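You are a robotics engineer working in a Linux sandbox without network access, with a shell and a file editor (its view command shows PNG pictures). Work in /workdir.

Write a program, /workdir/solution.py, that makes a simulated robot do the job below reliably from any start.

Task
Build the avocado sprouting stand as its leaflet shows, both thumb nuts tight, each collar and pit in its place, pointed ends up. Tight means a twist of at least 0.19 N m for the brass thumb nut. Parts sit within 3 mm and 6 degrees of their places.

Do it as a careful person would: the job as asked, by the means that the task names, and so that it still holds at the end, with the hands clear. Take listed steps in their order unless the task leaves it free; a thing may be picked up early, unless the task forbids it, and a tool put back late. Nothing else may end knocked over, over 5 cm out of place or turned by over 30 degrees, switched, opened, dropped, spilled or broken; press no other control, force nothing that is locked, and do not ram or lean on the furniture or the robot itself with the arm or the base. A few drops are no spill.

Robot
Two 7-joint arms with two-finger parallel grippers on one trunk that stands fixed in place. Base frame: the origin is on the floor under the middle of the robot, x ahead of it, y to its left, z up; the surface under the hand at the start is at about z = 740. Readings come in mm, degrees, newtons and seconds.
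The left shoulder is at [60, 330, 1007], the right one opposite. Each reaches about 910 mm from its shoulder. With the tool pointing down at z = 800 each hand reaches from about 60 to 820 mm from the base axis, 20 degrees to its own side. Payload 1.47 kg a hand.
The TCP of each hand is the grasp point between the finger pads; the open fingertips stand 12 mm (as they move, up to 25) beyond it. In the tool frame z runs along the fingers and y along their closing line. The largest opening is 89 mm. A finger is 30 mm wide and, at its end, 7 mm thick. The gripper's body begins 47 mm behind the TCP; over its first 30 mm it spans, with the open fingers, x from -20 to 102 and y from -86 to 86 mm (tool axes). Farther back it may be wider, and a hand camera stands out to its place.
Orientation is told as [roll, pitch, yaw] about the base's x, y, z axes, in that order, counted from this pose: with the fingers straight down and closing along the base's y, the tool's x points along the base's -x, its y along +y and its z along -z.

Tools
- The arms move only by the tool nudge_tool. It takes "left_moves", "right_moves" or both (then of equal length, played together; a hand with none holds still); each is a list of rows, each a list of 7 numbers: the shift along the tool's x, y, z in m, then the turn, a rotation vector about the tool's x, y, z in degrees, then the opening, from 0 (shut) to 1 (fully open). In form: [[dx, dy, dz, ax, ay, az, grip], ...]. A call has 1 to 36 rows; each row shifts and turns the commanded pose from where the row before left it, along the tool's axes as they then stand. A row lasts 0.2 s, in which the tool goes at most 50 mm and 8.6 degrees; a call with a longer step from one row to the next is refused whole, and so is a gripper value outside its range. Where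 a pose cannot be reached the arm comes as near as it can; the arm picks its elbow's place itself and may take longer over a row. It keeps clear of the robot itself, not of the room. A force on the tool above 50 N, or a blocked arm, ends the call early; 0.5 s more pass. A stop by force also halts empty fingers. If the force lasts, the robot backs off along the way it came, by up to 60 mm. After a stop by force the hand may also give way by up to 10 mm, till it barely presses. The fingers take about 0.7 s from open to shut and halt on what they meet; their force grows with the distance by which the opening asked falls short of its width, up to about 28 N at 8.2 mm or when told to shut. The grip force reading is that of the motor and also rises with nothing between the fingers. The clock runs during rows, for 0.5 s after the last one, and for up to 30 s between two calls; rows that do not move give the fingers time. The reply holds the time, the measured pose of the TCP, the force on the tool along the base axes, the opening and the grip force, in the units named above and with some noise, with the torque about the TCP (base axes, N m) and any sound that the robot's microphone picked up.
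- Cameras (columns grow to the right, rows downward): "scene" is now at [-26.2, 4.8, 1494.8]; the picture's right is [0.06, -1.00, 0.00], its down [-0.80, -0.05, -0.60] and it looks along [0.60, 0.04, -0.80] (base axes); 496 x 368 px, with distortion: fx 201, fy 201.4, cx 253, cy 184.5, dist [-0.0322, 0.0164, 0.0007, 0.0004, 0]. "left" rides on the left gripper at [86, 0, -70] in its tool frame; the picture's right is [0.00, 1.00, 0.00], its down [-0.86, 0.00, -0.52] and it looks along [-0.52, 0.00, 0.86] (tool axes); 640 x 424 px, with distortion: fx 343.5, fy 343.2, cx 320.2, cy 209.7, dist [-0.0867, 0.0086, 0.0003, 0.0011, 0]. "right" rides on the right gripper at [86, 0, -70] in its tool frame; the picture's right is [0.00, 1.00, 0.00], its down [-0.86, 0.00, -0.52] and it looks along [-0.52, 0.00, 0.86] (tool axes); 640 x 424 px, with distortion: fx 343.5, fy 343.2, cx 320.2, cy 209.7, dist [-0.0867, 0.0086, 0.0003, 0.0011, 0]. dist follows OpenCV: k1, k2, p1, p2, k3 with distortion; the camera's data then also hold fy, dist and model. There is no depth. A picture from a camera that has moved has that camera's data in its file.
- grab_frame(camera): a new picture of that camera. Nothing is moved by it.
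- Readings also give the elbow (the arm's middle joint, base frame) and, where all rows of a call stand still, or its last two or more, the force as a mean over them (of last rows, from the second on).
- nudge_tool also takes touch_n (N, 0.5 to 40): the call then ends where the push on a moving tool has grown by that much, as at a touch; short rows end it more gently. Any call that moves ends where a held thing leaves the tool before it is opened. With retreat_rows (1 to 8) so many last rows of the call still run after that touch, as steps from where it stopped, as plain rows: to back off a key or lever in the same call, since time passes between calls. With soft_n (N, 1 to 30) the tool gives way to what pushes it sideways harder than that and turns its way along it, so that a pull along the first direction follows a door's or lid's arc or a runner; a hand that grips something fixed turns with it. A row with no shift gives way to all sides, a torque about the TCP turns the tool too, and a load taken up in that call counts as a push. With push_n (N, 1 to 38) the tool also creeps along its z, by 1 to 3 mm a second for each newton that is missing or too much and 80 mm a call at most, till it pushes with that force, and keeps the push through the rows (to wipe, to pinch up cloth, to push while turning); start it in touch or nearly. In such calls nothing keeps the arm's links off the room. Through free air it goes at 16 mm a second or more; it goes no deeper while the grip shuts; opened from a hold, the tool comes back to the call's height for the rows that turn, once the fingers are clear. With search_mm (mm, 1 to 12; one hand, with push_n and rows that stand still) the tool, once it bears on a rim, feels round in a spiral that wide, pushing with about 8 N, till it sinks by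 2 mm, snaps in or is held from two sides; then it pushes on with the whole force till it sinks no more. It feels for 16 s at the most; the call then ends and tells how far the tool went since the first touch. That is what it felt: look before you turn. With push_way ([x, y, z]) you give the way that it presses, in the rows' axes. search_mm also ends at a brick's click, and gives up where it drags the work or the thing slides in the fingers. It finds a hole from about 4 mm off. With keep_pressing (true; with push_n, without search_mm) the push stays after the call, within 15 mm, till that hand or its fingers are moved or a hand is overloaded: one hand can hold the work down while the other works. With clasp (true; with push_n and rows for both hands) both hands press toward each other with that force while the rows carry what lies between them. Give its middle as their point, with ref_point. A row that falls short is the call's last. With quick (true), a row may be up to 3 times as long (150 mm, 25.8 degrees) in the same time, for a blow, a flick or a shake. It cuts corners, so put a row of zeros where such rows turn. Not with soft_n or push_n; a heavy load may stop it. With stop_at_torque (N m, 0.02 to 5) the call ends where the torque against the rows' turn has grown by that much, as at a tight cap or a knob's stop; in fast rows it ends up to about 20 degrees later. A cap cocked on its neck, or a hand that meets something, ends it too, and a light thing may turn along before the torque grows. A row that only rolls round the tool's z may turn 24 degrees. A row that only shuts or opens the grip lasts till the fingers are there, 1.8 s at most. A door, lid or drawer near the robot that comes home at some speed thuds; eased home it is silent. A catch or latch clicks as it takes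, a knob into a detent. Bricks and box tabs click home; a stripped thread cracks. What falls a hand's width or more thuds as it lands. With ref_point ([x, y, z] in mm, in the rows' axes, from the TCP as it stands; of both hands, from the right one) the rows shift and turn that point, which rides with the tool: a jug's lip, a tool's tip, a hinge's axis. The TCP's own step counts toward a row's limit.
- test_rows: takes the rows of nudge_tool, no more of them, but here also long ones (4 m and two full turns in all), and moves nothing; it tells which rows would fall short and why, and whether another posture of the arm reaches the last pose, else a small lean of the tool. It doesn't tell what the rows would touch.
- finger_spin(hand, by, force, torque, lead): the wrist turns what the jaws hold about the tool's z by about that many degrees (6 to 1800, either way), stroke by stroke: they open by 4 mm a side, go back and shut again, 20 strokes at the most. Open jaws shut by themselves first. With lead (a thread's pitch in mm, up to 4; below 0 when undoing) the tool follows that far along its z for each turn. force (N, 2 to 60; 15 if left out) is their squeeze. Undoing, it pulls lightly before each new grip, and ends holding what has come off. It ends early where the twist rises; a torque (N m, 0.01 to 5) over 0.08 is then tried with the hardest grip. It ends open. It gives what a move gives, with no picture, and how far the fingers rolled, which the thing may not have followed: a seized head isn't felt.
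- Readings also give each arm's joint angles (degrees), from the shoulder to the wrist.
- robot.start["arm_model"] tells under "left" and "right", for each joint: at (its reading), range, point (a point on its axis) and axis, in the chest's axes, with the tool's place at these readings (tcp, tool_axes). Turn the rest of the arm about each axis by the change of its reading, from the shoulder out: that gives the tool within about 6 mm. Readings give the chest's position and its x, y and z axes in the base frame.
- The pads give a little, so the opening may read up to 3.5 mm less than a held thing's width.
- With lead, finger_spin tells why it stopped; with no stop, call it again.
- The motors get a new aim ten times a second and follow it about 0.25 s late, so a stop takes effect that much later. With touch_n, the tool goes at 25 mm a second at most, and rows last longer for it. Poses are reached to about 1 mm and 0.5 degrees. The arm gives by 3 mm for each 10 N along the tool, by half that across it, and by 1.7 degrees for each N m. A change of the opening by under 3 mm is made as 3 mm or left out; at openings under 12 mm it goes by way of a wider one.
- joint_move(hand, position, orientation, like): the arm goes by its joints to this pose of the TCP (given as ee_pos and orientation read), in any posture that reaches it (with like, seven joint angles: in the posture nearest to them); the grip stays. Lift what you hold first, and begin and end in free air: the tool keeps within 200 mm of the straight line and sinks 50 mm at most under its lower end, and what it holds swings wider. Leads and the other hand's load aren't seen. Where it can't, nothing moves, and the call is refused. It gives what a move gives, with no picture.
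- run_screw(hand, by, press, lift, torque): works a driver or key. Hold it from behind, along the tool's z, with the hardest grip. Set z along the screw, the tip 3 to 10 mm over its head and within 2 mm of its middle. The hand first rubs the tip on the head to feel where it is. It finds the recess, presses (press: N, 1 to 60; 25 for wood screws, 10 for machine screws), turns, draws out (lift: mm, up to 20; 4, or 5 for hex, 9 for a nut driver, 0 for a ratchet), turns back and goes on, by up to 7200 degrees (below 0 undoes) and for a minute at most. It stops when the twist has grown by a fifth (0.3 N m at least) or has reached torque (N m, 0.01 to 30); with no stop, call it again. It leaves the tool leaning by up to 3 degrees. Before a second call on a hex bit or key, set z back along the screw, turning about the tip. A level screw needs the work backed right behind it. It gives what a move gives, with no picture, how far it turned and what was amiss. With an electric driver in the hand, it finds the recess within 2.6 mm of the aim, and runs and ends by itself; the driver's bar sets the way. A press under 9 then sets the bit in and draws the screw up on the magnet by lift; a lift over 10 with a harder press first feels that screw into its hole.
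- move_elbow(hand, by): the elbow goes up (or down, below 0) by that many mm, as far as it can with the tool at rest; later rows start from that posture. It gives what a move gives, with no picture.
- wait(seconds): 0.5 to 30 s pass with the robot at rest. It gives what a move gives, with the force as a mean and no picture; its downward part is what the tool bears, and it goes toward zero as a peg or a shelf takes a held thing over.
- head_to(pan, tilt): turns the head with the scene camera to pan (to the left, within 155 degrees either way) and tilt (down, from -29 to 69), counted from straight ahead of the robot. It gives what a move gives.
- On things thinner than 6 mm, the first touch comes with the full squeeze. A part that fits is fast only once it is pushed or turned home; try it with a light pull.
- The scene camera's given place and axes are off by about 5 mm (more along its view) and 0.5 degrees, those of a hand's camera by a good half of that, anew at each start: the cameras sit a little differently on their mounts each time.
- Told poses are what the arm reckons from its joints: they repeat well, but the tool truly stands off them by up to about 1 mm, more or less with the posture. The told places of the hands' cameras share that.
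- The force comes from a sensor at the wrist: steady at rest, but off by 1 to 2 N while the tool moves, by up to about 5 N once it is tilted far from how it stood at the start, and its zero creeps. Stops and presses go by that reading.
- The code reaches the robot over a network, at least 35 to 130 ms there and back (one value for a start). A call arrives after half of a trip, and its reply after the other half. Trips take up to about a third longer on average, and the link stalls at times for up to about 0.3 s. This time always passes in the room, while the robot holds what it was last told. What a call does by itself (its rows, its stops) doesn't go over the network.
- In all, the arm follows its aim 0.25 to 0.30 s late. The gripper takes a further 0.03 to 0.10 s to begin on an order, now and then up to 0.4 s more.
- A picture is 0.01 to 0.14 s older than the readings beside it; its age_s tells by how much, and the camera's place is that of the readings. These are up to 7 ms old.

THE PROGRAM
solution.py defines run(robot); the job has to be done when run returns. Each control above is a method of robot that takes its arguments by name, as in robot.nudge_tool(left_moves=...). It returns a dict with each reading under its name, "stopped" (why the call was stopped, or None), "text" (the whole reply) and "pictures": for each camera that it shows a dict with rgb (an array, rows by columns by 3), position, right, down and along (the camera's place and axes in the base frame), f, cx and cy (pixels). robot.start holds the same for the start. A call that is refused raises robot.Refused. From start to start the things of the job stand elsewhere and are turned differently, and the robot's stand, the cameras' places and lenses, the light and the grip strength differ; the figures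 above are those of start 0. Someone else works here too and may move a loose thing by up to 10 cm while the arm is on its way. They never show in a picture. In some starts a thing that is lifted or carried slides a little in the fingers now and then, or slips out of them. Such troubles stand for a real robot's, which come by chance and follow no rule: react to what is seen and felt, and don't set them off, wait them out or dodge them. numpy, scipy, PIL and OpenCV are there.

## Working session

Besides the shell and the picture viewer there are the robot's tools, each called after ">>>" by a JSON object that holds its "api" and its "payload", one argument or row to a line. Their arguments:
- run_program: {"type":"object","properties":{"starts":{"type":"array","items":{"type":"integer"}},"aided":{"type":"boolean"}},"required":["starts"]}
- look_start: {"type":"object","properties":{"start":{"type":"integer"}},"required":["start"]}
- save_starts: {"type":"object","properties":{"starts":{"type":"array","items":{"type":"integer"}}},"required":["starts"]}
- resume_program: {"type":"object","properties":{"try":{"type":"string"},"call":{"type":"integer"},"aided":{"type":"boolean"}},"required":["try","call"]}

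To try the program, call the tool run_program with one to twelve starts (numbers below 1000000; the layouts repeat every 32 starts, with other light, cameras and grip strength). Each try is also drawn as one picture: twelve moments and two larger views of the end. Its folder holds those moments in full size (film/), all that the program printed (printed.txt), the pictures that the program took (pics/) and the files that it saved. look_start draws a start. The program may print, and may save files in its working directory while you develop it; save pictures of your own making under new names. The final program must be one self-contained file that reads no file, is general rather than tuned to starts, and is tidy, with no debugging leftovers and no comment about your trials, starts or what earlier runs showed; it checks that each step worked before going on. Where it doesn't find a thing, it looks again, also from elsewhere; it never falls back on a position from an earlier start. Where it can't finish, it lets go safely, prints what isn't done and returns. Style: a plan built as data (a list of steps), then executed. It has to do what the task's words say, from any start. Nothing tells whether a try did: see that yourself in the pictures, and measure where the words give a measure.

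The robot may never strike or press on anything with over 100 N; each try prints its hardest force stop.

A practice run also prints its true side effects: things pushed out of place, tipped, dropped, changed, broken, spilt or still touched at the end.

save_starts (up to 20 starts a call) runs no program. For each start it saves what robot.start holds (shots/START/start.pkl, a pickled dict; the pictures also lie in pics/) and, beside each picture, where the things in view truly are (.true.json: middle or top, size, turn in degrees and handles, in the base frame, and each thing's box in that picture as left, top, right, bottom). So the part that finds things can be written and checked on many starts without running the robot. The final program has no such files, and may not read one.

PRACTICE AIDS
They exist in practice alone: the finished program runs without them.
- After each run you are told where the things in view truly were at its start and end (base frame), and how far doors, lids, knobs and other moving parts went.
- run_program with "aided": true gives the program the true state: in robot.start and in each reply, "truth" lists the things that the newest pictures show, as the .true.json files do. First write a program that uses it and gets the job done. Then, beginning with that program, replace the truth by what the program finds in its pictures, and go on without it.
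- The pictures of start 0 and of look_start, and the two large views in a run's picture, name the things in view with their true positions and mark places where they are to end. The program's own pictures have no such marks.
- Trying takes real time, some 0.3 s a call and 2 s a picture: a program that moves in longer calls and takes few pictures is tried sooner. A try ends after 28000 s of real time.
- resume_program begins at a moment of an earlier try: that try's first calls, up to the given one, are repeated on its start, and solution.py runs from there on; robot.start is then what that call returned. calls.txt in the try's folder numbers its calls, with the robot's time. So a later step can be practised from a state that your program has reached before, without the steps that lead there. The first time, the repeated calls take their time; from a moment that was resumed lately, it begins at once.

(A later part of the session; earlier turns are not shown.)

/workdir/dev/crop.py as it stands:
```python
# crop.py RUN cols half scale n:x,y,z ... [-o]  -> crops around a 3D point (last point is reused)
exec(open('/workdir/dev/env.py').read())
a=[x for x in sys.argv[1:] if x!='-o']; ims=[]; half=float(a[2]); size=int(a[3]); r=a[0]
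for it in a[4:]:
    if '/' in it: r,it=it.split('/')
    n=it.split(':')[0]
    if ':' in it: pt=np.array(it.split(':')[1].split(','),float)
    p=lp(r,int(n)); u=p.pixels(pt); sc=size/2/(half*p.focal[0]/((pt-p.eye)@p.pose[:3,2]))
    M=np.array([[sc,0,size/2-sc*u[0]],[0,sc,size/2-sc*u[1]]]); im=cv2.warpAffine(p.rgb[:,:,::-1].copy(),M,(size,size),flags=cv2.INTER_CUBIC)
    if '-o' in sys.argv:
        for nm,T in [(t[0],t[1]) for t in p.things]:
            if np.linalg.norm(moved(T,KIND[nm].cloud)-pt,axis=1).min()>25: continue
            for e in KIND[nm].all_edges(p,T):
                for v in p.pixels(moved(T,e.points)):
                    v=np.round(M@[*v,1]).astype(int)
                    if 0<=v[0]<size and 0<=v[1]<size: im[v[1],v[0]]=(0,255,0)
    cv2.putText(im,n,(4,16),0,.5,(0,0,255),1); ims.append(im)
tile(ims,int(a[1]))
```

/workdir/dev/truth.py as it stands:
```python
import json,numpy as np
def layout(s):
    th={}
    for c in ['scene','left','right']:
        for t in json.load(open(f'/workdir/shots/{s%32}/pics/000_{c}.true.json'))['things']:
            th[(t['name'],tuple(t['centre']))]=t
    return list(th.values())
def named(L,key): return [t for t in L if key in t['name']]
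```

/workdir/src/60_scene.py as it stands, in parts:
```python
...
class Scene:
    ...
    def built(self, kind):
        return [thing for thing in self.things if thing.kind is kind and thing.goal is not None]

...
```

```bash
cd /workdir && grep STOCK runs/019_start141/log.txt | sed -n 2p | cut -c1-400; echo; awk '/^STEP 14/,0' runs/019_start158/log.txt | grep -v "study .* ag0.00" | cut -c1-190 | grep -v "^  #.* n[0-9][0-9]* *p" | head -120
```

```text
STOCK [('LEAFLET', 805, -12, 740), ('BASE', 618, 7, 740), ('HOLDER', 499, 211, 740), ('leafy', 735, -98, 758), ('teal', 813, -310, 740), ('yellow', 525, -230, 741), ('REST', 478, -22, 740), ('RACK', 734, -275, 740), ('bare', 733, -265, 788), ('sprouted', 732, -325, 788)] [array([ 0.8, -2.4, -0.8, -0.3,  0.3,  0.1, -0.1,  0.2, -0.4]), array([-0.7,  0.2, -1.9,  0. , -0.1, -0.1,  0.1, -0.2,  0.1])]

STEP 14 the stake t1165.7 cpu 76
  MOVE STAKE [ 751.4 -296.7  752. ] right final=True to [697.8  63.3 746.1] cost 93 [180.  60.  -0.] c25 [143.  60.   0.] c58
    study STAKE p[143] ag1.66 at[ 750.6 -297.8  752. ] d[-0.8 -1.  -0. ] r[-0.  0. -0.]
  #489 t1178 r nudge_ n1 {'touch_n': 6} p[ 724.1 -297.3  953.6] a[179.9  60.   -0.1] F[-0.4  0.5  0.6] w28.1  
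    study STAKE p[144] ag1.67 at[ 750.6 -297.9  752. ] d[-0.  -0.1 -0. ] r[-0.  0.  0.]
TROUBLE the fingers did not close on the part
STOCK [('LEAFLET', 814, 89, 740), ('BASE', 682, 105, 740), ('HOLDER', 412, 262, 740), ('REST', 517, 87, 741), ('RACK', 749, -212, 740), ('STAKE', 752, -295, 752)] [array([ 0.4,  1.9,  0.4, -
    study STAKE p[153, 154, 155] ag1.94 at[ 751.3 -298.7  751.1] d[ 3.9  0.6 -1.1] r[-1.3  1.7  0. ]
    study STAKE p[153, 154, 155] ag1.95 at[ 751.3 -298.7  751.1] d[-0. -0. -0.] r[ 0.  0. -0.]
    study STAKE p[153, 154, 155] ag1.96 at[ 751.2 -298.8  751. ] d[ 0.  -0.  -0.1] r[-0.  0.  0.]
EXAMINED STAKE True [ 751.3 -298.7  751.1] [0. 0. 1.] TRUE t2 [754.0, -296.0, 852.0]
  MOVE STAKE [ 751.3 -298.7  751.1] right final=True to [697.8  63.3 746.1] cost 91 [-165.   58.    1.] c24 [143.  60.   0.] c58
    study STAKE p[156] ag1.76 at[ 749.7 -298.2  751. ] d[-1.2 -0.2 -0. ] r[ 0.2  0.1 -0. ]
  #523 t1240 r nudge_ n1 {'touch_n': 6} p[ 730.6 -302.   953.1] a[-164.6   57.9    0.8] F[-0.5  0.2  0.7] w27.5  
    study STAKE p[157] ag1.75 at[ 750.6 -297.8  751. ] d[ 0.3  0.1 -0. ] r[ 0.1 -0.2  0. ]
TROUBLE the fingers did not close on the part
STOCK [('LEAFLET', 814, 89, 740), ('BASE', 682, 105, 740), ('HOLDER', 412, 262, 740), ('REST', 517, 87, 741), ('RACK', 748, -211, 741)] [array([ 0.4,  1.9,  0.4, -0.1,  0.2, -0.2, -0.1,  0.4
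STOCK [('LEAFLET', 814, 89, 740), ('BASE', 682, 105, 740), ('HOLDER', 412, 262, 740), ('REST', 517, 87, 741), ('RACK', 748, -211, 741), ('STAKE', 756, -298, 752)] [array([ 0.4,  1.9,  0.4, -
    study STAKE p[174, 175, 176] ag1.94 at[ 751.6 -299.6  751.3] d[ 1.7  0.1 -0.9] r[-0.6  2.  -0. ]
    study STAKE p[174, 175, 176] ag1.94 at[ 751.5 -299.5  751.2] d[-0.  0. -0.] r[ 0.  0. -0.]
    study STAKE p[174, 175, 176] ag1.93 at[ 751.3 -299.4  751.2] d[-0.   0.  -0.1] r[ 0.1  0.1 -0. ]
EXAMINED STAKE True [ 751.5 -299.5  751.2] [0. 0. 1.] TRUE t2 [755.0, -298.0, 852.0]
  MOVE STAKE [ 751.5 -299.5  751.2] right final=True to [697.8  63.3 746.1] cost 91 [-180.   58.    1.] c24 [143.  60.   0.] c58
    study STAKE p[177] ag1.76 at[ 749.9 -298.   751.2] d[-1.2 -0.1 -0. ] r[ 0.5  0.2 -0. ]
  #575 t1330 r nudge_ n1 {'touch_n': 6} p[ 731.1 -297.5  953.1] a[180.   57.9   0.1] F[-0.5  0.2  0.3] w27.5  
    study STAKE p[178] ag1.89 at[ 750.4 -298.1  751.2] d[ 0.4  0.1 -0.1] r[-0.1 -0.   0. ]
TROUBLE the fingers did not close on the part
STOCK [('LEAFLET', 814, 89, 740), ('BASE', 682, 105, 740), ('HOLDER', 412, 262, 740), ('REST', 517, 87, 741), ('RACK', 748, -212, 741), ('STAKE', 752, -301, 752)] [array([ 0.4,  1.9,  0.4, -
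    study STAKE p[187, 188, 189] ag1.86 at[ 752.1 -299.5  751.3] d[ 2.5 -1.2 -0.7] r[ 1.   0.9 -0. ]
    study STAKE p[187, 188, 189] ag1.89 at[ 752.1 -299.5  751.3] d[-0.  0. -0.] r[0. 0. 0.]
    study STAKE p[187, 188, 189] ag1.96 at[ 751.6 -298.7  751.2] d[-0.   0.  -0.1] r[ 0.3  0.2 -0. ]
EXAMINED STAKE True [ 752.1 -299.5  751.3] [ 0. -0.  1.] TRUE t2 [753.0, -301.0, 852.0]
  MOVE STAKE [ 752.1 -299.5  751.3] right final=True to [697.8  63.3 746.1] cost 92 [179.  59.  -1.] c25 [143.  60.   0.] c58
    study STAKE p[190] ag1.75 at[ 751.9 -298.9  751.3] d[-0.8  0.  -0. ] r[ 0.2 -0.2 -0. ]
  #609 t1392 r nudge_ n1 {'touch_n': 6} p[ 728.5 -302.5  952.7] a[179.2  59.3  -1.7] F[-0.7  0.2  0.3] w28.4  
    study STAKE p[191] ag1.79 at[ 752.7 -298.7  751.3] d[ 0.2 -0.2 -0. ] r[ 0.1 -0.2 -0. ]
    hold p192 (1.5, 0.05, 0.05) ag0.82 [-0.2  0.  -0.   0.   0.  -0. ]
    hold p192 (0.05, 5, 3) ag0.85 [-0.  -0.  -0.  -0.   0.3  0. ]
    meas STAND p[193] ag0.89 at[681.3 104.5 740.1] d[-0.6 -0.1  0. ] r[-0.   0.   0.2]
    tip p193 [-2.   0.8  0. ] from hole [-0.1 -0.   9.8]
    home [676.5  79.1 946.8]
  #617 t1402 r nudge_ n36 {'touch_n': 3} p[ 677.2   79.1 1029.5] a[143.2  60.7  -0.1] F[-0.2 -0.1  1. ] w5.7 STOP row 5: touch q[ 73  78 -89  44  25  73  70]
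    tip p194 [-0.2  0.5  0.1] from hole [ 1.  -0.6 -0.1]
  #620 t1404 r nudge_ n36 {'touch_n': 3} p[ 675.9   79.  1029.4] a[143.1  60.7  -0.1] F[-0.4  0.5  1. ] w5.7 STOP row 5: touch q[ 74  78 -89  44  24  73  70]
    tip p195 [ 0.6 -0.8  0.2] from hole [ 0.4 -1.5 -0.1]
  #623 t1409 r nudge_ n36 {'touch_n': 3} p[ 677.1   79.  1001.4] a[142.6  60.    0.1] F[-0.2 -0.2  0.3] w0.0 STOP row 17: the held thing left the tool q[ 74  79 -87  46  25  72  72]
TROUBLE the part slipped out of the fingers
STOCK [('LEAFLET', 814, 89, 740), ('BASE', 681, 105, 740), ('HOLDER', 412, 262, 740), ('REST', 517, 87, 741), ('RACK', 748, -212, 741)] [array([ 0.4,  1.9,  0.4, -0.1,  0.2, -0.2, -0.1,  0.4
STOCK [('LEAFLET', 814, 89, 740), ('BASE', 681, 105, 740), ('HOLDER', 412, 262, 740), ('REST', 517, 87, 741), ('RACK', 748, -212, 741), ('STAKE', 684, 72, 750)] [array([ 0.4,  1.9,  0.4, -0.
    study STAKE p[212, 213, 214] ag1.76 at[686.8  66.1 750.6] d[ 3.  -5.8  0.1] r[0.1 0.2 0. ]
    study STAKE p[212, 213, 214] ag1.93 at[689.6  61.1 750.6] d[ 2.7 -5.2  0. ] r[ 0.1 -0.  -0. ]
    study STAKE p[212, 213, 214] ag1.84 at[686.   68.9 755.1] d[ 1.2 -1.5  3.7] r[ 1.4  0.7 -0.2]
    study STAKE p[212, 213, 214] ag0.14 at[696.9  62.9 746.2] d[-0.6 -0.4  0. ] r[ 0. -0.  0.]
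    study STAKE p[212, 213, 214] ag0.16 at[696.5  62.2 746.2] d[-0.4 -0.7  0. ] r[ 0. -0.  0.]
    study STAKE p[212, 213, 214] ag0.17 at[697.7  63.9 746.5] d[-0.8 -1.6  0.3] r[ 0.9 -0.5  0. ]
    study STAKE p[212, 213, 214] ag0.93 at[762.8 -52.8 837.8] d[-0.   0.2  0. ] r[-0. -0. -0.]
    study STAKE p[212, 213, 214] ag0.94 at[666.2 122.1 827.8] d[-0.1  0.2  0. ] r[-0. -0. -0.]
    study STAKE p[212, 213, 214] ag0.94 at[666.3 122.1 827.8] d[-0.  0.  0.] r[ 0. -0. -0.]
    study STAKE p[212, 213, 214] ag0.95 at[665.8 123.8 832.2] d[-0.6  1.5  1.9] r[ 0.7  0.4 -0.1]
EXAMINED STAKE True [689.6  61.1 750.6] [ 0.2 -0.1  1. ] TRUE t11 [704.0, 61.0, 861.0]
  MOVE STAKE [689.6  61.1 750.6] left final=True to [697.4  63.2 746.1] cost 39 [115.  31.   7.] c16 [98. 40.  0.] c14
    study STAKE p[215] ag0.67 at[687.4  59.5 750.5] d[-2.4 -1.4  0. ] r[-0.1 -0.1  0. ]
TROUBLE the part is not where it was seen
STOCK [('LEAFLET', 814, 89, 740), ('BASE', 681, 105, 740), ('HOLDER', 412, 262, 740), ('REST', 517, 87, 741), ('RACK', 748, -212, 741)] [array([ 0.4,  1.9,  0.4, -0.1,  0.2, -0.2, -0.1,  0.4
STOCK [('LEAFLET', 814, 89, 740), ('BASE', 681, 105, 740), ('HOLDER', 412, 262, 740), ('REST', 517, 87, 741), ('RACK', 748, -212, 741), ('STAKE', 706, 57, 746)] [array([ 0.4,  1.9,  0.4, -0.
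    study STAKE p[232, 233, 234] ag0.41 at[705.2  58.2 746.1] d[-0.9  1.5 -0.1] r[-0.1 -0.1  0. ]
    study STAKE p[232, 233, 234] ag0.29 at[705.1  58.4 746.1] d[-0.1  0.2 -0. ] r[-0. -0.  0.]
    study STAKE p[232, 233, 234] ag1.75 at[690.9  55.2 740.9] d[ 5.7 -5.7 -6.6] r[ 0.9  6.5 -0.1]
    study STAKE p[232, 233, 234] ag0.15 at[698.3  64.2 746.1] d[ 1.1  1.2 -0. ] r[-0.1  0.1 -0. ]
    study STAKE p[232, 233, 234] ag0.28 at[698.8  64.5 746.1] d[ 0.5  0.2 -0. ] r[-0.  0. -0.]
    study STAKE p[232, 233, 234] ag0.56 at[689.3  59.5 745.9] d[ 8.8  3.4 -1.3] r[-2.6  5.8 -0. ]
    study STAKE p[232, 233, 234] ag0.65 at[719.1  10.5 772. ] d[-0.3  0.4 -0. ] r[-0.   0.  -0.1]
    study STAKE p[232, 233, 234] ag0.66 at[ 804.2 -160.9  713.9] d[-0.1  0.4  0. ] r[-0.   0.  -0.1]
    study STAKE p[232, 233, 234] ag0.66 at[ 804.1 -160.8  713.9] d[-0.1  0.1  0. ] r[ 0. -0.  0.]
    study STAKE p[232, 233, 234] ag0.73 at[ 802.8 -157.5  719. ] d[-4.2  6.  -8.4] r[-4.  -2.1  0.4]
    study STAKE p[232, 233, 234] ag0.89 at[667.9 119.3 830.8] d[-0.1  0.2  0. ] r[0. 0. 0.]
    study STAKE p[232, 233, 234] ag0.89 at[763.2 -56.5 834.7] d[-0.   0.1  0. ] r[0. 0. 0.]
    study STAKE p[232, 233, 234] ag0.89 at[763.2 -56.5 834.7] d[-0.  0.  0.] r[-0.  0.  0.]
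    study STAKE p[232, 233, 234] ag0.94 at[762.8 -55.4 835.9] d[-0.1  1.3  4.9] r[ 1.1  0.6 -0.1]
EXAMINED STAKE True [690.9  55.2 740.9] [0.1 0.  1. ] TRUE t11 [704.0, 61.0, 861.0]
  MOVE STAKE [690.9  55.2 740.9] left final=True to [697.4  63.2 746.1] cost 31 [115.  27.   7.] c12 [113.  30.   0.] c9
    study STAKE p[235] ag1.76 at[686.8  62.9 741.2] d[-0.7  3.  -0.2] r[ 1.5  1.1 -0.2]
  #723 t1606 l nudge_ n1 {'touch_n': 6} p[707.4  78.2 945.6] a[114.8  25.2   7.4] F[0.1 0.6 1.1] w27.5  
    study STAKE p[236] ag1.34 at[689.6  65.3 741.4] d[ 0.4 -1.4  0.3] r[ 1.2 -0.8 -0.2]
TROUBLE the fingers did not close on the part
STOCK [('LEAFLET', 814, 89, 740), ('BASE', 681, 105, 740), ('HOLDER', 412, 262, 740), ('REST', 517, 87, 741), ('RACK', 748, -212, 741)] [array([ 0.4,  1.9,  0.4, -0.1,  0.2, -0.2, -0.1,  0.4
STOCK [('LEAFLET', 814, 89, 740), ('BASE', 681, 105, 740), ('HOLDER', 412, 262, 740), ('REST', 517, 87, 741), ('RACK', 748, -212, 741)] [array([ 0.4,  1.9,  0.4, -0.1,  0.2, -0.2, -0.1,  0.4
STOCK [('LEAFLET', 814, 89, 740), ('BASE', 681, 105, 740), ('HOLDER', 412, 262, 740), ('REST', 517, 87, 741), ('RACK', 748, -212, 741)] [array([ 0.4,  1.9,  0.4, -0.1,  0.2, -0.2, -0.1,  0.4
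STOCK [('LEAFLET', 814, 89, 740), ('BASE', 681, 105, 740), ('HOLDER', 412, 262, 740), ('REST', 517, 87, 741), ('RACK', 748, -212, 741), ('STAKE', 723, -22, 837)] [array([ 0.4,  1.9,  0.4, -0
TROUBLE the left hand did not get to its pose (out of reach)
  NO MOVE
TROUBLE no hand can get at the part
TROUBLE the left hand did not get to its pose (out of reach)
TROUBLE the left hand did not get to its pose (out of reach)
TROUBLE the left hand did not get to its pose (out of reach)
END t1784 cpu 155 pics 268
```

```bash
cd /workdir && awk '/^STEP 11/,0' runs/019_start135/log.txt | grep -v "study .* ag0.00" | cut -c1-190 | grep -v "^  #.* n[0-9][0-9]* *p" | head -90
```

```text
STEP 11 the bare pit t822.2 cpu 47
  MOVE bare [ 716.  -391.7  788. ] right final=True to [629.3 -46.2 852.4] cost 16 [-150.   10.    0.] c3 [-149.   10.   -0.] c13
    study bare p[103] ag1.94 at[ 715.5 -392.2  788. ] d[-0.4 -0.5 -0. ] r[-0. -0.  0.]
  #312 t829 r nudge_ n1 {'touch_n': 6} p[ 723.  -388.1  826.3] a[-149.9   10.1    0. ] F[0.4 0.  0.4] w57.2  
    study bare p[104] ag1.96 at[ 715.  -392.2  788. ] d[-0.5  0.  -0. ] r[-0. -0.  0.]
    hold p105 (1.5, 0.05, 0.05) ag0.94 [-0.4 -0.  -0.  -0.  -0.  -0. ]
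    hold p105 (0.05, 5, 3) ag0.94 [ 0.  -0.  -0.1  0.   0.6  0. ]
    hold p106 (0.05, 5, 3) ag1.00 [ 0.   0.  -0.1 -0.   0.7  0. ]
    hold p106 (4, 5, 6) ag1.00 [ 0.4  0.  -0.4 -0.  -0.2 -0. ]
    meas STAND p[106] ag0.82 at[ 630.4 -124.4  740. ] d[ 0.2 -0.2  0. ] r[-0.  0. -0.]
  #320 t838 r nudge_ n5 {'touch_n': 4} p[637.1 -40.8 896.5] a[-148.9    9.8    0.3] F[ 0.5  0.1 -0.1] w34.8  
POISE True [0.04, 0.1, 1.12] lean [ 0.1 -0. ] seat [629.3 -46.  852.5] nominal [-0.3  0.4]
    meas STAND p[107, 108] ag0.80 at[ 630.3 -124.2  740. ] d[-0.1  0.3 -0. ] r[-0.  0. -0.]
    study bare p[107, 108] ag1.89 at[629.8 -44.9 852.9] d[0.7 0.6 0.4] r[ 1.2 -3.3 -0. ]
SITS bare True 2 [0.4 1.3 0.5] tilt 3.5 [-3.3 -1.2] TRUE t4 [629.0, -45.0, 874.0]
AGAIN 0
STEP 11 the bare pit t852.2 cpu 49
  MOVE bare [629.8 -44.9 852.9] right final=True to [629.5 -46.1 852.4] cost 27 [-164.   14.   -0.] c14 [-149.   10.   -0.] c14
    study bare p[109] ag1.97 at[630.  -45.7 852.6] d[ 0.2 -0.8 -0.3] r[-0.9 -0.5 -0.1]
  #331 t861 r nudge_ n1 {'touch_n': 6} p[635.3 -43.1 892. ] a[-164.4   14.1    0.7] F[0.4 0.3 0.1] w57.6  
    study bare p[110] ag1.91 at[630.3 -46.1 852.9] d[ 0.3 -0.4  0.3] r[-1.4 -0.4 -0.1]
    hold p111 (1.5, 0.05, 0.05) ag0.34 [-1.7  0.  -0.  -0.  -0.   0. ]
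    hold p111 (0.05, 5, 3) ag0.74 [-0.   0.  -6.9 -0.  -2.  -0. ]
    hold p112 (0.05, 5, 3) ag0.75 [-0.   0.  -6.4 -0.  -2.  -0. ]
    hold p112 (4, 5, 6) ag0.78 [-0.4 -0.  -6.2  0.  -1.   0. ]
    meas STAND p[112] ag0.84 at[ 630.2 -124.7  740. ] d[-0.1 -0.5 -0. ] r[-0.  0.  0.]
  #339 t869 r nudge_ n5 {'touch_n': 4} p[637.7 -39.3 897.7] a[-149.    10.4   -2.2] F[0.5 0.1 0.1] w34.8  
POISE True [0.2, -0.17, 0.73] lean [ 0.  -0.1] seat [628.6 -45.2 852.5] nominal [-0.8  1.4]
    meas STAND p[113, 114] ag0.78 at[ 630.  -124.3  740. ] d[-0.2  0.4 -0. ] r[-0. -0. -0.]
    study bare p[113, 114] ag1.33 at[635.4 -41.1 854.2] d[6.3 4.  1.7] r[ 13.7 -22.2   0.3]
SITS bare False 2 [6.1 5.1 1.8] tilt 26.1 [-21.5 -13.3] TRUE t73 [630.0, -48.0, 871.0]
TROUBLE the part does not sit right
    study bare p[115, 116, 117] ag1.20 at[635.3 -40.2 854.4] d[-0.   0.9  0.1] r[2.2 1.5 1.3]
    study bare p[115, 116, 117] ag0.59 at[623.4 -49.2 893. ] d[ 0.8 -0.2 -0.5] r[0.1 0.  0. ]
    study bare p[115, 116, 117] ag1.24 at[634.5 -39.4 854.4] d[-0.8  0.8  0. ] r[2.6 2.4 1.7]
    study bare p[115, 116, 117] ag1.34 at[628.9 -39.  853.6] d[-6.5  1.2 -0.8] r[ 2.9 20.2  7.3]
    study bare p[115, 116, 117] ag1.37 at[629.4 -45.  852.1] d[ 0.1  1.2 -0.4] r[ 0.1  0.1 -0. ]
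    study bare p[115, 116, 117] ag0.65 at[629.3 -45.2 894.5] d[-0.   1.  -0.6] r[ 0. -0. -0.]
    study bare p[115, 116, 117] ag1.37 at[629.4 -45.  852.1] d[-0.  0. -0.] r[ 0.  0. -0.]
    study bare p[115, 116, 117] ag1.40 at[627.9 -43.1 852.4] d[-1.5  1.9  0.3] r[ 6.   4.5 -0. ]
    study bare p[115, 116, 117] ag0.39 at[ 627.6 -121.9  852.5] d[-2.5  2.3  0.1] r[ 0.  0. -0.]
    study bare p[115, 116, 117] ag0.36 at[ 630.  -124.6  895.1] d[-0.2 -0.5 -0.1] r[-0.  0. -0.]
    study bare p[115, 116, 117] ag0.37 at[ 627.5 -121.9  852.5] d[-0.1  0.   0. ] r[ 0. -0. -0.]
    study bare p[115, 116, 117] ag0.40 at[ 626.7 -123.   849. ] d[-0.9 -1.1 -3.5] r[-0.3  0.9 -0. ]
    study bare p[115, 116, 117] ag0.33 at[ 631.4 -202.2  852.4] d[ 0.4 -0.1 -0.1] r[-0. -0.  0.]
    study bare p[115, 116, 117] ag0.36 at[ 633.  -201.1  895.1] d[ 1.9  1.1 -0.1] r[-0.  0. -0.]
    study bare p[115, 116, 117] ag0.36 at[ 633.1 -200.   895.1] d[ 0.   1.1 -0. ] r[-0.  0. -0.]
    study bare p[115, 116, 117] ag0.39 at[ 633.5 -200.1  894.6] d[ 0.4  1.  -0.5] r[ 0.1  0.1 -0. ]
EXAMINED bare True [629.4 -45.  852.1] [ 0. -0.  1.] TRUE t73 [630.0, -48.0, 871.0]
  MOVE bare [629.4 -45.  852.1] right final=True to [629.3 -46.2 852.4] cost 29 [-149.   10.   -0.] c15 [-149.   10.   -0.] c14
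    study bare p[118] ag1.25 at[628.8 -45.3 852.1] d[-0.6 -0.2 -0. ] r[-0.  0.  0.]
  #358 t908 r nudge_ n1 {'touch_n': 6} p[636.2 -40.6 890.1] a[-149.5    9.7   -0.2] F[ 0.5  0.2 -0.2] w56.8  
    study bare p[119] ag1.04 at[628.7 -45.1 852.1] d[-0.1  0.2  0. ] r[ 0.  0. -0.]
TROUBLE the fingers did not close on the part
STOCK [('LEAFLET', 805, -110, 740), ('BASE', 630, -124, 740), ('HOLDER', 497, 128, 740), ('RACK', 715, -402, 741), ('sprouted', 706, -451, 788), ('STAKE', 700, -485, 752), ('leafy', 782, -40
    study bare p[128, 129, 130] ag1.86 at[631.1 -29.1 863.4] d[0.8 0.2 0.2] r[ 0.1 -0.3 -0.7]
    study bare p[128, 129, 130] ag0.96 at[626.5 -61.6 877.1] d[-0.  -1.2  0.9] r[-0.  -0.5 -1.2]
    study bare p[128, 129, 130] ag1.85 at[631.1 -29.1 863.4] d[ 0. -0.  0.] r[-0. -0. -0.]
    study bare p[128, 129, 130] ag1.84 at[631.2 -28.9 863.9] d[0.1 0.2 0.5] r[ 1.5 -0.3 -0.2]
    study bare p[128, 129, 130] ag1.25 at[628.9 -44.8 852.1] d[-0.3  1.4 -0.3] r[ 0.1  0.1 -0. ]
    study bare p[128, 129, 130] ag0.63 at[629.1 -47.3 895.1] d[-0.2 -1.1  0. ] r[-0.  0.  0.]
    study bare p[128, 129, 130] ag1.27 at[628.9 -44.8 852.1] d[-0.  0. -0.] r[ 0.  0. -0.]
    study bare p[128, 129, 130] ag1.29 at[627.2 -42.2 852.6] d[-1.8  2.6  0.5] r[ 8.3  5.4 -0.1]
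    study bare p[128, 129, 130] ag0.39 at[ 628.  -121.9  852.4] d[-2.1  2.3 -0.1] r[-0.  0. -0.]
    study bare p[128, 129, 130] ag0.41 at[ 630.2 -124.2  895. ] d[-0.  -0.  -0.1] r[ 0. -0. -0.]
    study bare p[128, 129, 130] ag0.38 at[ 630.2 -124.4  895. ] d[-0.  -0.2 -0. ] r[ 0.  0. -0.]
    study bare p[128, 129, 130] ag0.37 at[ 629.7 -124.8  893.8] d[-0.4 -0.6 -1.2] r[ 0.4  0.  -0. ]
    study bare p[128, 129, 130] ag0.36 at[ 635.8 -201.   852.5] d[4.8 1.2 0. ] r[ 0. -0. -0.]
    study bare p[128, 129, 130] ag0.30 at[ 632.5 -201.6  895.1] d[ 1.4  0.5 -0.2] r[ 0. -0.  0.]
    study bare p[128, 129, 130] ag0.37 at[ 636.3 -201.1  852.5] d[ 0.4 -0.2 -0. ] r[-0. -0.  0.]
    study bare p[128, 129, 130] ag0.38 at[ 636.6 -201.9  851.6] d[ 0.8 -0.9 -1. ] r[ 0.1  0.  -0. ]
EXAMINED bare True [631.1 -29.1 863.4] [-0.1 -0.9  0.4] TRUE t68 [628.0, -48.0, 871.0]
  MOVE bare [631.1 -29.1 863.4] right final=True to [629.3 -46.2 852.4] cost 83 [81.  2.  3.] c15 [-149.   70.   -0.] c48
    study bare p[131] ag1.95 at[630.7 -29.  863.3] d[-0.4  0.  -0.1] r[1.1 0.1 0.7]
  #390 t982 r nudge_ n1 {'touch_n': 6} p[627.7 -57.9 890.1] a[81.9  1.7  3.2] F[-0.2  0.2  0.7] w57.6  
    study bare p[132] ag1.74 at[631.3 -28.7 863.7] d[0.6 0.4 0.4] r[ 0.1 -0.8 -1.9]
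    hold p133 (1.5, 0.05, 0.05) ag0.87 [ 0.8  0.  -0.  -0.  -0.  -0. ]
    hold p133 (0.05, 5, 3) ag0.87 [ 0.  -0.   0.3 -0.  -1.   0. ]
    hold p134 (0.05, 5, 3) ag1.00 [ 0.  -0.  -0.3 -0.  -0.3 -0. ]
    hold p134 (4, 5, 6) ag1.00 [ 0.4 -0.  -0.1 -0.  -1.5 -0. ]
    meas STAND p[134] ag0.40 at[ 630.1 -125.   740. ] d[ 0.1 -0.7 -0. ] r[ 0.  -0.   0.1]
TROUBLE the stand is not where it was
    hold p135 (0.05, 5, 3) ag1.00 [ 0.  -0.   0.2  0.  -0.3  0. ]
    hold p135 (4, 5, 6) ag1.00 [ 0.1 -0.   0.3  0.  -1.   0. ]
    home [628.5 -57.8 881.9]
  #401 t1002 r nudge_ n24 {'touch_n': 3} p[629.6 -57.  892.2] a[81.9  1.6  3.1] F[-0.2  0.4  0.3] w34.8 STOP row 18: touch q[ 57  50 -52  72  38  79 105]
LOWER bare True pecks 0 [ 1.1  0.8 10.3] tilt 0.0
    meas STAND p[136, 137, 138] ag0.91 at[ 630.  -124.6  740. ] d[-0.  -0.3 -0. ] r[-0.  0.  0.]
    study bare p[139, 140, 141] ag1.84 at[632.8 -29.2 863.8] d[-0.5 -0.4  0.2] r[ 0.1 -1.  -2.5]
    study bare p[139, 140, 141] ag1.06 at[624.9 -61.5 876.8] d[-3.4 -1.4  0.9] r[-0.5 -2.2 -5.8]
```

```bash
cd /workdir && python dev/crop.py 019_start135 3 45 420 110:630,-46,872 111:630,-46,872 113:630,-46,872 && cat dev/t_stake.py && sed -n '/^AGAIN 0/,/^TROUBLE/p' runs/019_start135/log.txt | sed -n 3,14p | cut -c1-170
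```

```text
import sys; sys.argv,A=sys.argv[:1],sys.argv[1:]
__name__='x'; exec(open('/workdir/dev/t_plan.py').read())
for s in map(int,A):
    S=real_scene(s) or truth_scene(s,0); places=list(PARTS.values()); PL=Planner(S,[Hand(L0,'left',1),Hand(L0,'right',-1)])
    for _ in range(2):
        m=PL.room_making(places)
        if m and m.part.kind is BASE: do(PL,m)
    with S.filled(places[:-1]):
        st=S.loose(STAKE)[0]; print(s,'base',S.base.pose[:2,3],'stake',st.pose[:2,3],end=' ')
        for _ in range(2):
            m=PL.next_move([st],S.base.pose@places[-1].goal,False)
            if not m: print('FAIL'); break
            print(desc(m),m.goal[:2,3].round(),[(tool_angles(x.tool[:3,:3]).round(),round(m.hand.spare_reach(x.tool)),round(m.hand.twist(x.tool))) for x in (m.pick,m.place)],do(PL,m))
            if m.final: break
  MOVE bare [629.8 -44.9 852.9] right final=True to [629.5 -46.1 852.4] cost 27 [-164.   14.   -0.] c14 [-149.   10.   -0.] c14
  #328 t858 r nudge_ n15  p[635.6 -43.8 946.8] a[-163.9   13.4   -0.1] F[ 0.2 -0.2  0.2] w57.6  q[24 25  3 91 -5 51 14]
    study bare p[109] ag1.97 at[630.  -45.7 852.6] d[ 0.2 -0.8 -0.3] r[-0.9 -0.5 -0.1]
  #330 t859 r nudge_ n1  p[635.6 -43.4 932.9] a[-164.    13.8    0.5] F[0.4 0.3 0.3] w57.6  
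  #331 t861 r nudge_ n1 {'touch_n': 6} p[635.3 -43.1 892. ] a[-164.4   14.1    0.7] F[0.4 0.3 0.1] w57.6  
    study bare p[110] ag1.91 at[630.3 -46.1 852.9] d[ 0.3 -0.4  0.3] r[-1.4 -0.4 -0.1]
  #333 t863 r nudge_ n2  p[634.2 -37.6 893.1] a[-163.9   14.1    0.3] F[-1.   4.6  2.2] w34.8  
    hold p111 (1.5, 0.05, 0.05) ag0.34 [-1.7  0.  -0.  -0.  -0.   0. ]
    hold p111 (0.05, 5, 3) ag0.74 [-0.   0.  -6.9 -0.  -2.  -0. ]
  #335 t864 r nudge_ n3  p[636.2 -43.5 917.4] a[-164.2   14.     0.8] F[ 0.7 -0.1 -0.3] w34.8  
  #336 t866 r nudge_ n4  p[638.3 -41.3 914. ] a[-149.4   10.2   -1.8] F[ 0.1 -0.1 -0.3] w34.8  
    hold p112 (0.05, 5, 3) ag0.75 [-0.   0.  -6.4 -0.  -2.  -0. ]
```

View /workdir/pics/m.png

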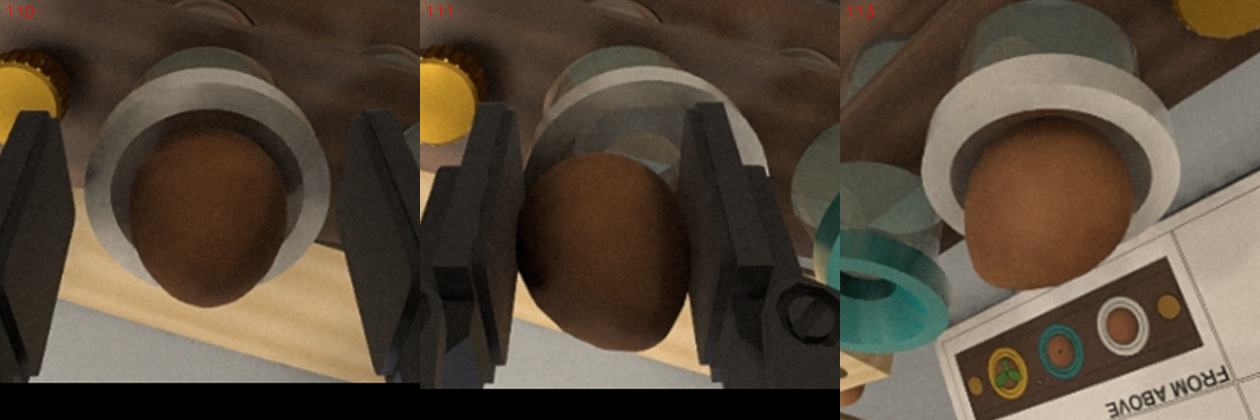

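```bash
cd /workdir && cat dev/ed.py
grep -h -B1 "^SITS \(bare\|sprouted\|leafy\)" runs/01[89]_*/log.txt | grep study | awk '{print $2,$5}' | sort | awk '{a[$1]=a[$1]" "substr($2,3)} END{for(k in a) print k,a[k]}'; (time python dev/t_stake.py $(seq 0 31)) 2>&1 | cut -c1-230
```

```text
def sub(f,a,b,n=1):
    f=[x for x in __import__('glob').glob('/workdir/src/*.py') if x.split('/')[-1].startswith(f)][0] if not f.startswith(('/','dev')) else f
    s=open(f).read(); assert s.count(a)>=1,(f,a); assert n==0 or s.count(a)==1,('many',f,a); open(f,'w').write(s.replace(a,b))
sprouted  1.57 1.77 1.79 1.80 1.81 1.81 1.82 1.83 1.88 1.88 1.88 1.89 1.90 1.90 1.90 1.90 1.91 1.91 1.91 1.91 1.91 1.91 1.92 1.94 1.95 1.95 1.95 1.96 1.96 1.97
bare  1.33 1.70 1.83 1.85 1.85 1.85 1.87 1.87 1.87 1.87 1.87 1.88 1.88 1.88 1.89 1.89 1.91 1.92 1.92 1.92 1.92 1.93 1.93 1.93 1.93 1.93 1.93 1.94 1.95 1.95 1.95 1.96 1.96 1.96
leafy  1.38 1.57 1.62 1.66 1.68 1.70 1.75 1.75 1.78 1.78 1.78 1.78 1.79 1.79 1.80 1.81 1.81 1.81 1.82 1.82 1.83 1.84 1.85 1.85 1.86 1.86 1.86 1.87 1.87 1.87 1.88 1.88 1.88 1.89 1.89 1.89 1.89 1.89 1.90 1.90 1.90 1.90 1.90 1.91 1.91 1.91 1.91 1.92 1.92 1.92 1.93
0 base [648.06  29.58] stake [ 747.7  -346.09] STAK:r10/10c16 [670.  -9.] [(array([-177.,   10.,    0.]), 54, 5), (array([-119.,   10.,   -0.]), 47, 36)] 
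1 base [634.05   3.59] stake [ 747.62 -298.7 ] STAK:r10/10c13 [654. -36.] [(array([-179.,   10.,    0.]), 53, -1), (array([-121.,   10.,    0.]), 72, 34)] 
2 base [648.52 -10.52] stake [ 713.18 -385.44] STAK:r10/10c13 [670. -49.] [(array([173.,  10.,  -0.]), 85, -2), (array([-119.,   10.,    0.]), 62, 38)] 
3 base [646.23  90.22] stake [ 727.97 -259.22] STAK:r40/40c53 [667.  51.] [(array([-172.,   40.,    0.]), 209, 3), (array([150.,  40.,  -0.]), 59, -77)] 
4 base [636.92  16.6 ] stake [ 765.17 -349.64] STAK:r10/10c15 [660. -21.] [(array([173.,  10.,   0.]), 37, -6), (array([-117.,   10.,   -0.]), 60, 38)] 
5 base [633.95   1.84] stake [ 671.27 -378.73] STAK:r10/10c13 [657. -36.] [(array([176.,  10.,   0.]), 125, 1), (array([-118.,   10.,   -0.]), 68, 39)] 
6 base [642.1   -5.49] stake [ 747.14 -384.16] STAK:r10/10c14 [662. -45.] [(array([169.,  10.,   0.]), 52, -7), (array([-121.,   10.,    0.]), 68, 36)] 
7 base [ 629.65 -124.86] stake [ 699.42 -485.43] STAK:r0/0c7 [ 651. -164.] [(array([170.,   0.,   0.]), 36, 4), (array([-120.,    0.,    0.]), 80, 45)] 
8 base [654.15 -18.26] stake [ 725.47 -436.95] STAK:r10/10c13 [672. -59.] [(array([176.,  10.,   0.]), 67, 6), (array([-125.,   10.,    0.]), 66, 34)] 
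9 base [645.63  39.67] stake [ 745.28 -331.23] STAK:r10/10c16 [667.   1.] [(array([-180.,   10.,   -0.]), 56, 0), (array([-120.,   10.,   -0.]), 46, 33)] 
10 base [645.84  40.52] stake [ 735.29 -307.96] STAK:r10/10c16 [667.   2.] [(array([-178.,   10.,   -0.]), 66, 0), (array([-120.,   10.,   -0.]), 45, 33)] 
11 base [645.99  26.85] stake [ 719.46 -384.56] STAK:r10/10c15 [667. -12.] [(array([177.,  10.,   0.]), 79, 1), (array([-120.,   10.,   -0.]), 51, 34)] 
12 base [681.42  59.76] stake [ 739.28 -394.07] STAK:r40/40c46 [709.  25.] [(array([-180.,   40.,    0.]), 198, 7), (array([146.,  40.,  -0.]), 35, -77)] 
13 base [617.71   6.77] stake [ 730.52 -359.7 ] STAK:r10/10c13 [643. -29.] [(array([179.,  10.,   0.]), 70, 1), (array([-113.,   10.,   -0.]), 75, 42)] 
14 base [633.14 -69.11] stake [ 750.73 -432.72] STAK:r10/10c14 [ 656. -107.] [(array([168.,  10.,  -0.]), 44, -4), (array([-116.,   10.,   -0.]), 91, 46)] 
15 base [672.2  -26.54] stake [ 741.78 -381.68] STAK:r10/10c15 [689. -67.] [(array([180.,  10.,   0.]), 58, 4), (array([-126.,   10.,   -0.]), 55, 34)] 
16 base [ 665.5  -109.88] stake [ 722.59 -480.63] STAK:r10/10c13 [ 687. -149.] [(array([169.,  10.,   0.]), 62, 2), (array([-120.,   10.,    0.]), 76, 47)] 
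17 base [625. -55.] stake [ 733.98 -447.87] STAK:r10/10c13 [646. -94.] [(array([177.,  10.,  -0.]), 57, 7), (array([-120.,   10.,   -0.]), 99, 41)] 
18 base [651.72 -33.31] stake [ 731.15 -431.85] STAK:r10/10c5 [633.   7.] [(array([167.,  10.,  -0.]), 62, -5), (array([-124.,   10.,   -0.]), 73, 27)] 
19 base [635.98  -3.21] stake [ 733.36 -394.48] STAK:r10/10c13 [658. -42.] [(array([-179.,   10.,    0.]), 65, 7), (array([-119.,   10.,    0.]), 70, 37)] 
20 base [643. -40.] stake [ 747.05 -421.7 ] STAK:r10/10c14 [667. -77.] [(array([174.,  10.,   0.]), 49, 2), (array([-115.,   10.,   -0.]), 72, 45)] 
21 base [632.93  30.69] stake [ 725.01 -377.91] STAK:r10/10c13 [654.  -8.] [(array([-180.,   10.,    0.]), 74, 5), (array([-120.,   10.,    0.]), 60, 34)] 
22 base [641.75  65.55] stake [ 741.31 -280.68] STAK:r10/10c18 [659.  25.] [(array([-180.,   10.,   -0.]), 58, -4), (array([-125.,   10.,    0.]), 43, 26)] 
23 base [637.5   91.41] stake [ 716.12 -290.94] STAK:r40/40c53 [658.  52.] [(array([-172.,   40.,   -0.]), 223, 6), (array([149.,  40.,   0.]), 62, -78)] 
24 base [646.  40.] stake [ 716.32 -329.99] STAK:r10/10c16 [667.   1.] [(array([179.,  10.,  -0.]), 84, -1), (array([-120.,   10.,   -0.]), 45, 33)] 
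25 base [646. -10.] stake [ 741. -381.] STAK:r10/10c14 [667. -49.] [(array([180.,  10.,  -0.]), 59, 5), (array([-120.,   10.,   -0.]), 65, 38)] 
26 base [658. -45.] stake [ 751.02 -416.87] STAK:r10/10c14 [673. -87.] [(array([168.,  10.,  -0.]), 46, -5), (array([-129.,   10.,   -0.]), 77, 31)] 
27 base [646.02  90.01] stake [ 741.21 -281.56] STAK:r40/40c53 [667.  51.] [(array([180.,  40.,  -0.]), 198, -6), (array([150.,  40.,   0.]), 60, -77)] 
28 base [634.  32.] stake [ 740.65 -320.94] STAK:r10/10c14 [656.  -7.] [(array([178.,  10.,  -0.]), 61, -3), (array([-119.,   10.,    0.]), 58, 35)] 
29 base [629.34 -12.17] stake [ 732.61 -385.6 ] STAK:r10/10c13 [650. -51.] [(array([171.,  10.,  -0.]), 66, -5), (array([-120.,   10.,    0.]), 80, 37)] 
30 base [681.97 106.16] stake [ 751.41 -296.72] STAK:r60/60c87 [698.  65.] [(array([180.,  60.,  -0.]), 235, -4), (array([143.,  60.,   0.]), 23, -87)] 
31 base [646. 190.] stake [ 741. -181.] STAK:l40/40c37 [667. 151.] [(array([150.,  40.,   0.]), 16, 9), (array([75., 40.,  0.]), 55, -104)] 

real	7m45.942s
user	7m45.732s
sys	0m0.224s
```

```bash
cd /workdir && cat dev/t_plan.py && cat dev/env.py | tail -40
```

```text
# t_plan.py layouts.. : plan whole job on truth scenes (both leafy directions)
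exec(open('/workdir/dev/env.py').read())
NAME={id(v):k for k,v in KIND.items()}
class L0:
    reply={f'{h}_{k}':v for h,sg in(('left',1),('right',-1)) for k,v in (('ee_pos',[412,330*sg,1046]),('orientation',[0,31,180]),('gripper_width',88.8))}
def truth_scene(s,sign=0):
    L=layout(s); S=Scene(); S.table=np.array([[235,-590],[1000,-590],[1000,650],[235,650]],np.float32)
    for t in L:
        n=t['name']; x,y,z=t['centre']; F=flat(x,y,TABLE,t['yaw'])
        if n=='sprouting stand base': S.base=S.add(BASE,F)
        elif n=='stand post': S.add(POST,shifted(F,5*UP))
        elif n=='vase rail': S.add(RAIL,shifted(F,(z-744.5+1)*UP))
        elif n=='glass vase': S.add(VASE,F)
        elif 'collar' in n: S.add(COLLARS[n.split()[0]],F)
        elif 'nut' in n: S.add(NUT,F)
        elif n=='rail rest': S.add(REST,F)
        elif n.startswith('bare'):
            R=S.add(RACK,F@frame((10,0,0))).pose
            for k,nm in((PITS['bare'],'bare'),(PITS['sprouted'],'sprouted'),(STAKE,'stake')): S.add(k,R@frame(RACK_SEATS[nm]))
        elif n.startswith('leafy'):
            d=compass(t['yaw']-90+180*sign); S.add(PITS['leafy'],frame(np.array([x,y,max(z,757.5)])-41*d,swing(UP,d)))
    P=[p.pose for p in S.loose(POST)]
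    if len(P)==2: S.add(HOLDER,flat(*(P[0]+P[1])[:2,3]/2,TABLE,heading(P[1][:3,3]-P[0][:3,3])))
    for y in (0,60,120,180,-60,-120):
        T=flat(798,S.base.pose[1,3]+y,TABLE,-90)
        if S.clearance(moved(T,LEAFLET.cloud)+[0,0,10])>2: S.add(LEAFLET,T); break
    return S
def desc(m): return f"{NAME[id(m.part.kind)][:4]}{'' if m.final else '>T'}:{m.hand.name[0]}{tool_angles(m.pick.tool[:3,:3])[1]:.0f}/{tool_angles(m.place.tool[:3,:3])[1]:.0f}c{m.cost:.0f}"
def do(PL,m):
    if m.part.kind in (RACK,BASE):
        d=(m.goal-m.part.pose)[:2,3].round(); PL.scene.carry(m.part,m.goal); return str(d)
    h=m.hand; h.aim=shifted(m.pick.tool,PL.rise(m.part,m.part.pose)*UP); h.part=m.part; h.hold=inverse(m.grip.tool); h.asked=m.part.kind.width; L0.reply[h.name+'_gripper_width']=h.asked
    try: PL.route(h,shifted(m.place.tool,PL.rise(m.part,m.goal)*UP)); r=''
    except Trouble: r='NOROUTE'
    h.part=None; m.part.pose=m.goal; return r
def plan(S,first=0,last=99,room=True,verbose=False):
    PL=Planner(S,[Hand(L0,'left',1),Hand(L0,'right',-1)]); out=[]; places=list(PARTS.values()); t0=time.time(); slow=0
    for _ in range(4*room):
        m=PL.room_making(places)
        if not m: break
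        out.append('ROOM '+desc(m)+do(PL,m))
    for pl in places[first:last]:
        if not S.loose(pl.kind): out.append('no'+NAME[id(pl.kind)]); S.add(pl.kind,S.base.pose@pl.goal).goal=pl.goal; continue
        for _ in range(5):
            t1=time.time(); m=PL.next_move(S.loose(pl.kind),S.base.pose@pl.goal,pl.kind is NUT); slow=max(slow,time.time()-t1)
            if not m: out.append('FAIL '+NAME[id(pl.kind)]); p=S.loose(pl.kind)[0]; p.pose=S.base.pose@pl.goal; p.goal=pl.goal; break
            r=do(PL,m)
            if verbose or r or m.cost>45 or not m.final and m.part.kind is not NUT: out.append(desc(m)+r)
            if m.final: m.part.goal=pl.goal; break
            if tilt(m.goal)>45 and m.part.kind.height<30 or m.goal[2,3]>745 and m.part.kind.stands: m.part.pose=shifted(m.goal,-TURNING_ROOM*UP)
        else: out.append('LOOP')
    return ' '.join(out)+' [%.0fs max %.0f]'%(time.time()-t0,slow)
def real_scene(s):
    for f in sorted(glob.glob('/workdir/runs/01[4-9]*/s00.pkl')+glob.glob('/workdir/runs/0[2-9]*/[rs]00.pkl')+glob.glob('/workdir/scenes/*/s00.pkl')):
        if int(f.split('start')[-1].split('/')[0])%32==s:
            d=pickle.load(open(f,'rb')); S=Scene(); S.table=d['table']
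            for n,v in d['things']:
                t=S.add(KIND[n],v['pose'])
                if n=='BASE': S.base=t
            return S
if __name__=='__main__':
  for s in map(int,sys.argv[1:]):
        S=real_scene(s); print(s,'R' if S else 'T',plan(S or truth_scene(s,0)),flush=True)
def load(f,mount=None):
    data,_,r=pickle.load(open(f,'rb'))
    h=min(('left','right'),key=lambda h:np.linalg.norm(np.array(r[h+'_ee_pos'])-data['position']))
    tool=frame(r[h+'_ee_pos'],Rotation.from_euler('xyz',r[h+'_orientation'],degrees=True).as_matrix()@TOOL_DOWN)
    p=Picture(data,np.zeros(9) if mount is None else mount,tool,r[h+'_gripper_width']); p.hand=h; p.name=f; return p
def draw(p,pose,edges,matches=None,scale=2,im=None):
    if im is None: im=cv2.resize(p.rgb[:,:,::-1].copy(),None,fx=scale,fy=scale,interpolation=cv2.INTER_CUBIC)
    f=lambda u:(int((u[0]+.5)*scale),int((u[1]+.5)*scale))
    for e in edges:
        for u in p.pixels(moved(pose,e.points)): cv2.circle(im,f(np.clip(u,-5000,5000)),1,(0,255,0),-1)
    if matches is not None:
        for u in matches.targets: cv2.circle(im,f(u),1,(0,0,255),-1)
    return im
def tile(ims,cols,out='/workdir/pics/m.png'):
    H=max(i.shape[0] for i in ims);W=max(i.shape[1] for i in ims)
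    ims=[np.pad(i,((0,H-i.shape[0]),(0,W-i.shape[1]),(0,0))) for i in ims]
    while len(ims)%cols: ims.append(np.zeros_like(ims[0]))
    cv2.imwrite(out,np.vstack([np.hstack(ims[i:i+cols]) for i in range(0,len(ims),cols)]))
def dd(s): return f'/workdir/runs/007_start33' if s==33 else f'/workdir/runs/008_start{s}'
SURV=(33,34,35,39,41,42,48,50,55)
def survey(s,cal=False,names=('near','far','midfar','midnear')):
    C=pickle.load(open('/workdir/dev/cal.pkl','rb')); out=[]
    for h in ('left','right'):
        m=np.r_[C[(s,h)][0],0,0,0] if cal else np.zeros(9)
        out+=[load(f'{dd(s)}/{h}_{n}.pkl',m) for n in names if os.path.exists(f'{dd(s)}/{h}_{n}.pkl')]
    return out
KIND={k:v for k,v in list(globals().items()) if isinstance(v,Kind)}; KIND.update(COLLARS); KIND.update(PITS)
def lp(run,n):
    d=pickle.load(open(glob.glob(f'/workdir/runs/{run}*/p{n:03d}.pkl')[0],'rb')); T=d['told']
    p=Picture(dict(rgb=d['rgb'],right=T[:3,0],down=T[:3,1],along=T[:3,2],position=T[:3,3],f=d['focal'][0],fy=d['focal'][1],cx=d['centre'][0],cy=d['centre'][1],dist=d['distortion']),d['mount'],d['told_tool'],d['opening'])
    p.truth=d.get('truth'); p.truth=p.truth['things'] if isinstance(p.truth,dict) else p.truth; p.call=d.get('call'); p.held=d['held']; p.things=d['things']; p.n=n; p.hand=d['hand']; return p
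def six(T): return np.r_[T[:3,3],rotation_vector(T[:3,:3])]

def scene_of(p):
    S=Scene()
    for n,T,g in p.things:
        t=S.add(KIND[n],T); t.goal=g; t.name=n
        if n=='BASE': S.base=t
    return S
def pics(run): return sorted(int(f[-7:-4]) for f in glob.glob(glob.glob(f'/workdir/runs/{run}*')[0]+'/p[0-9]*.pkl'))
```

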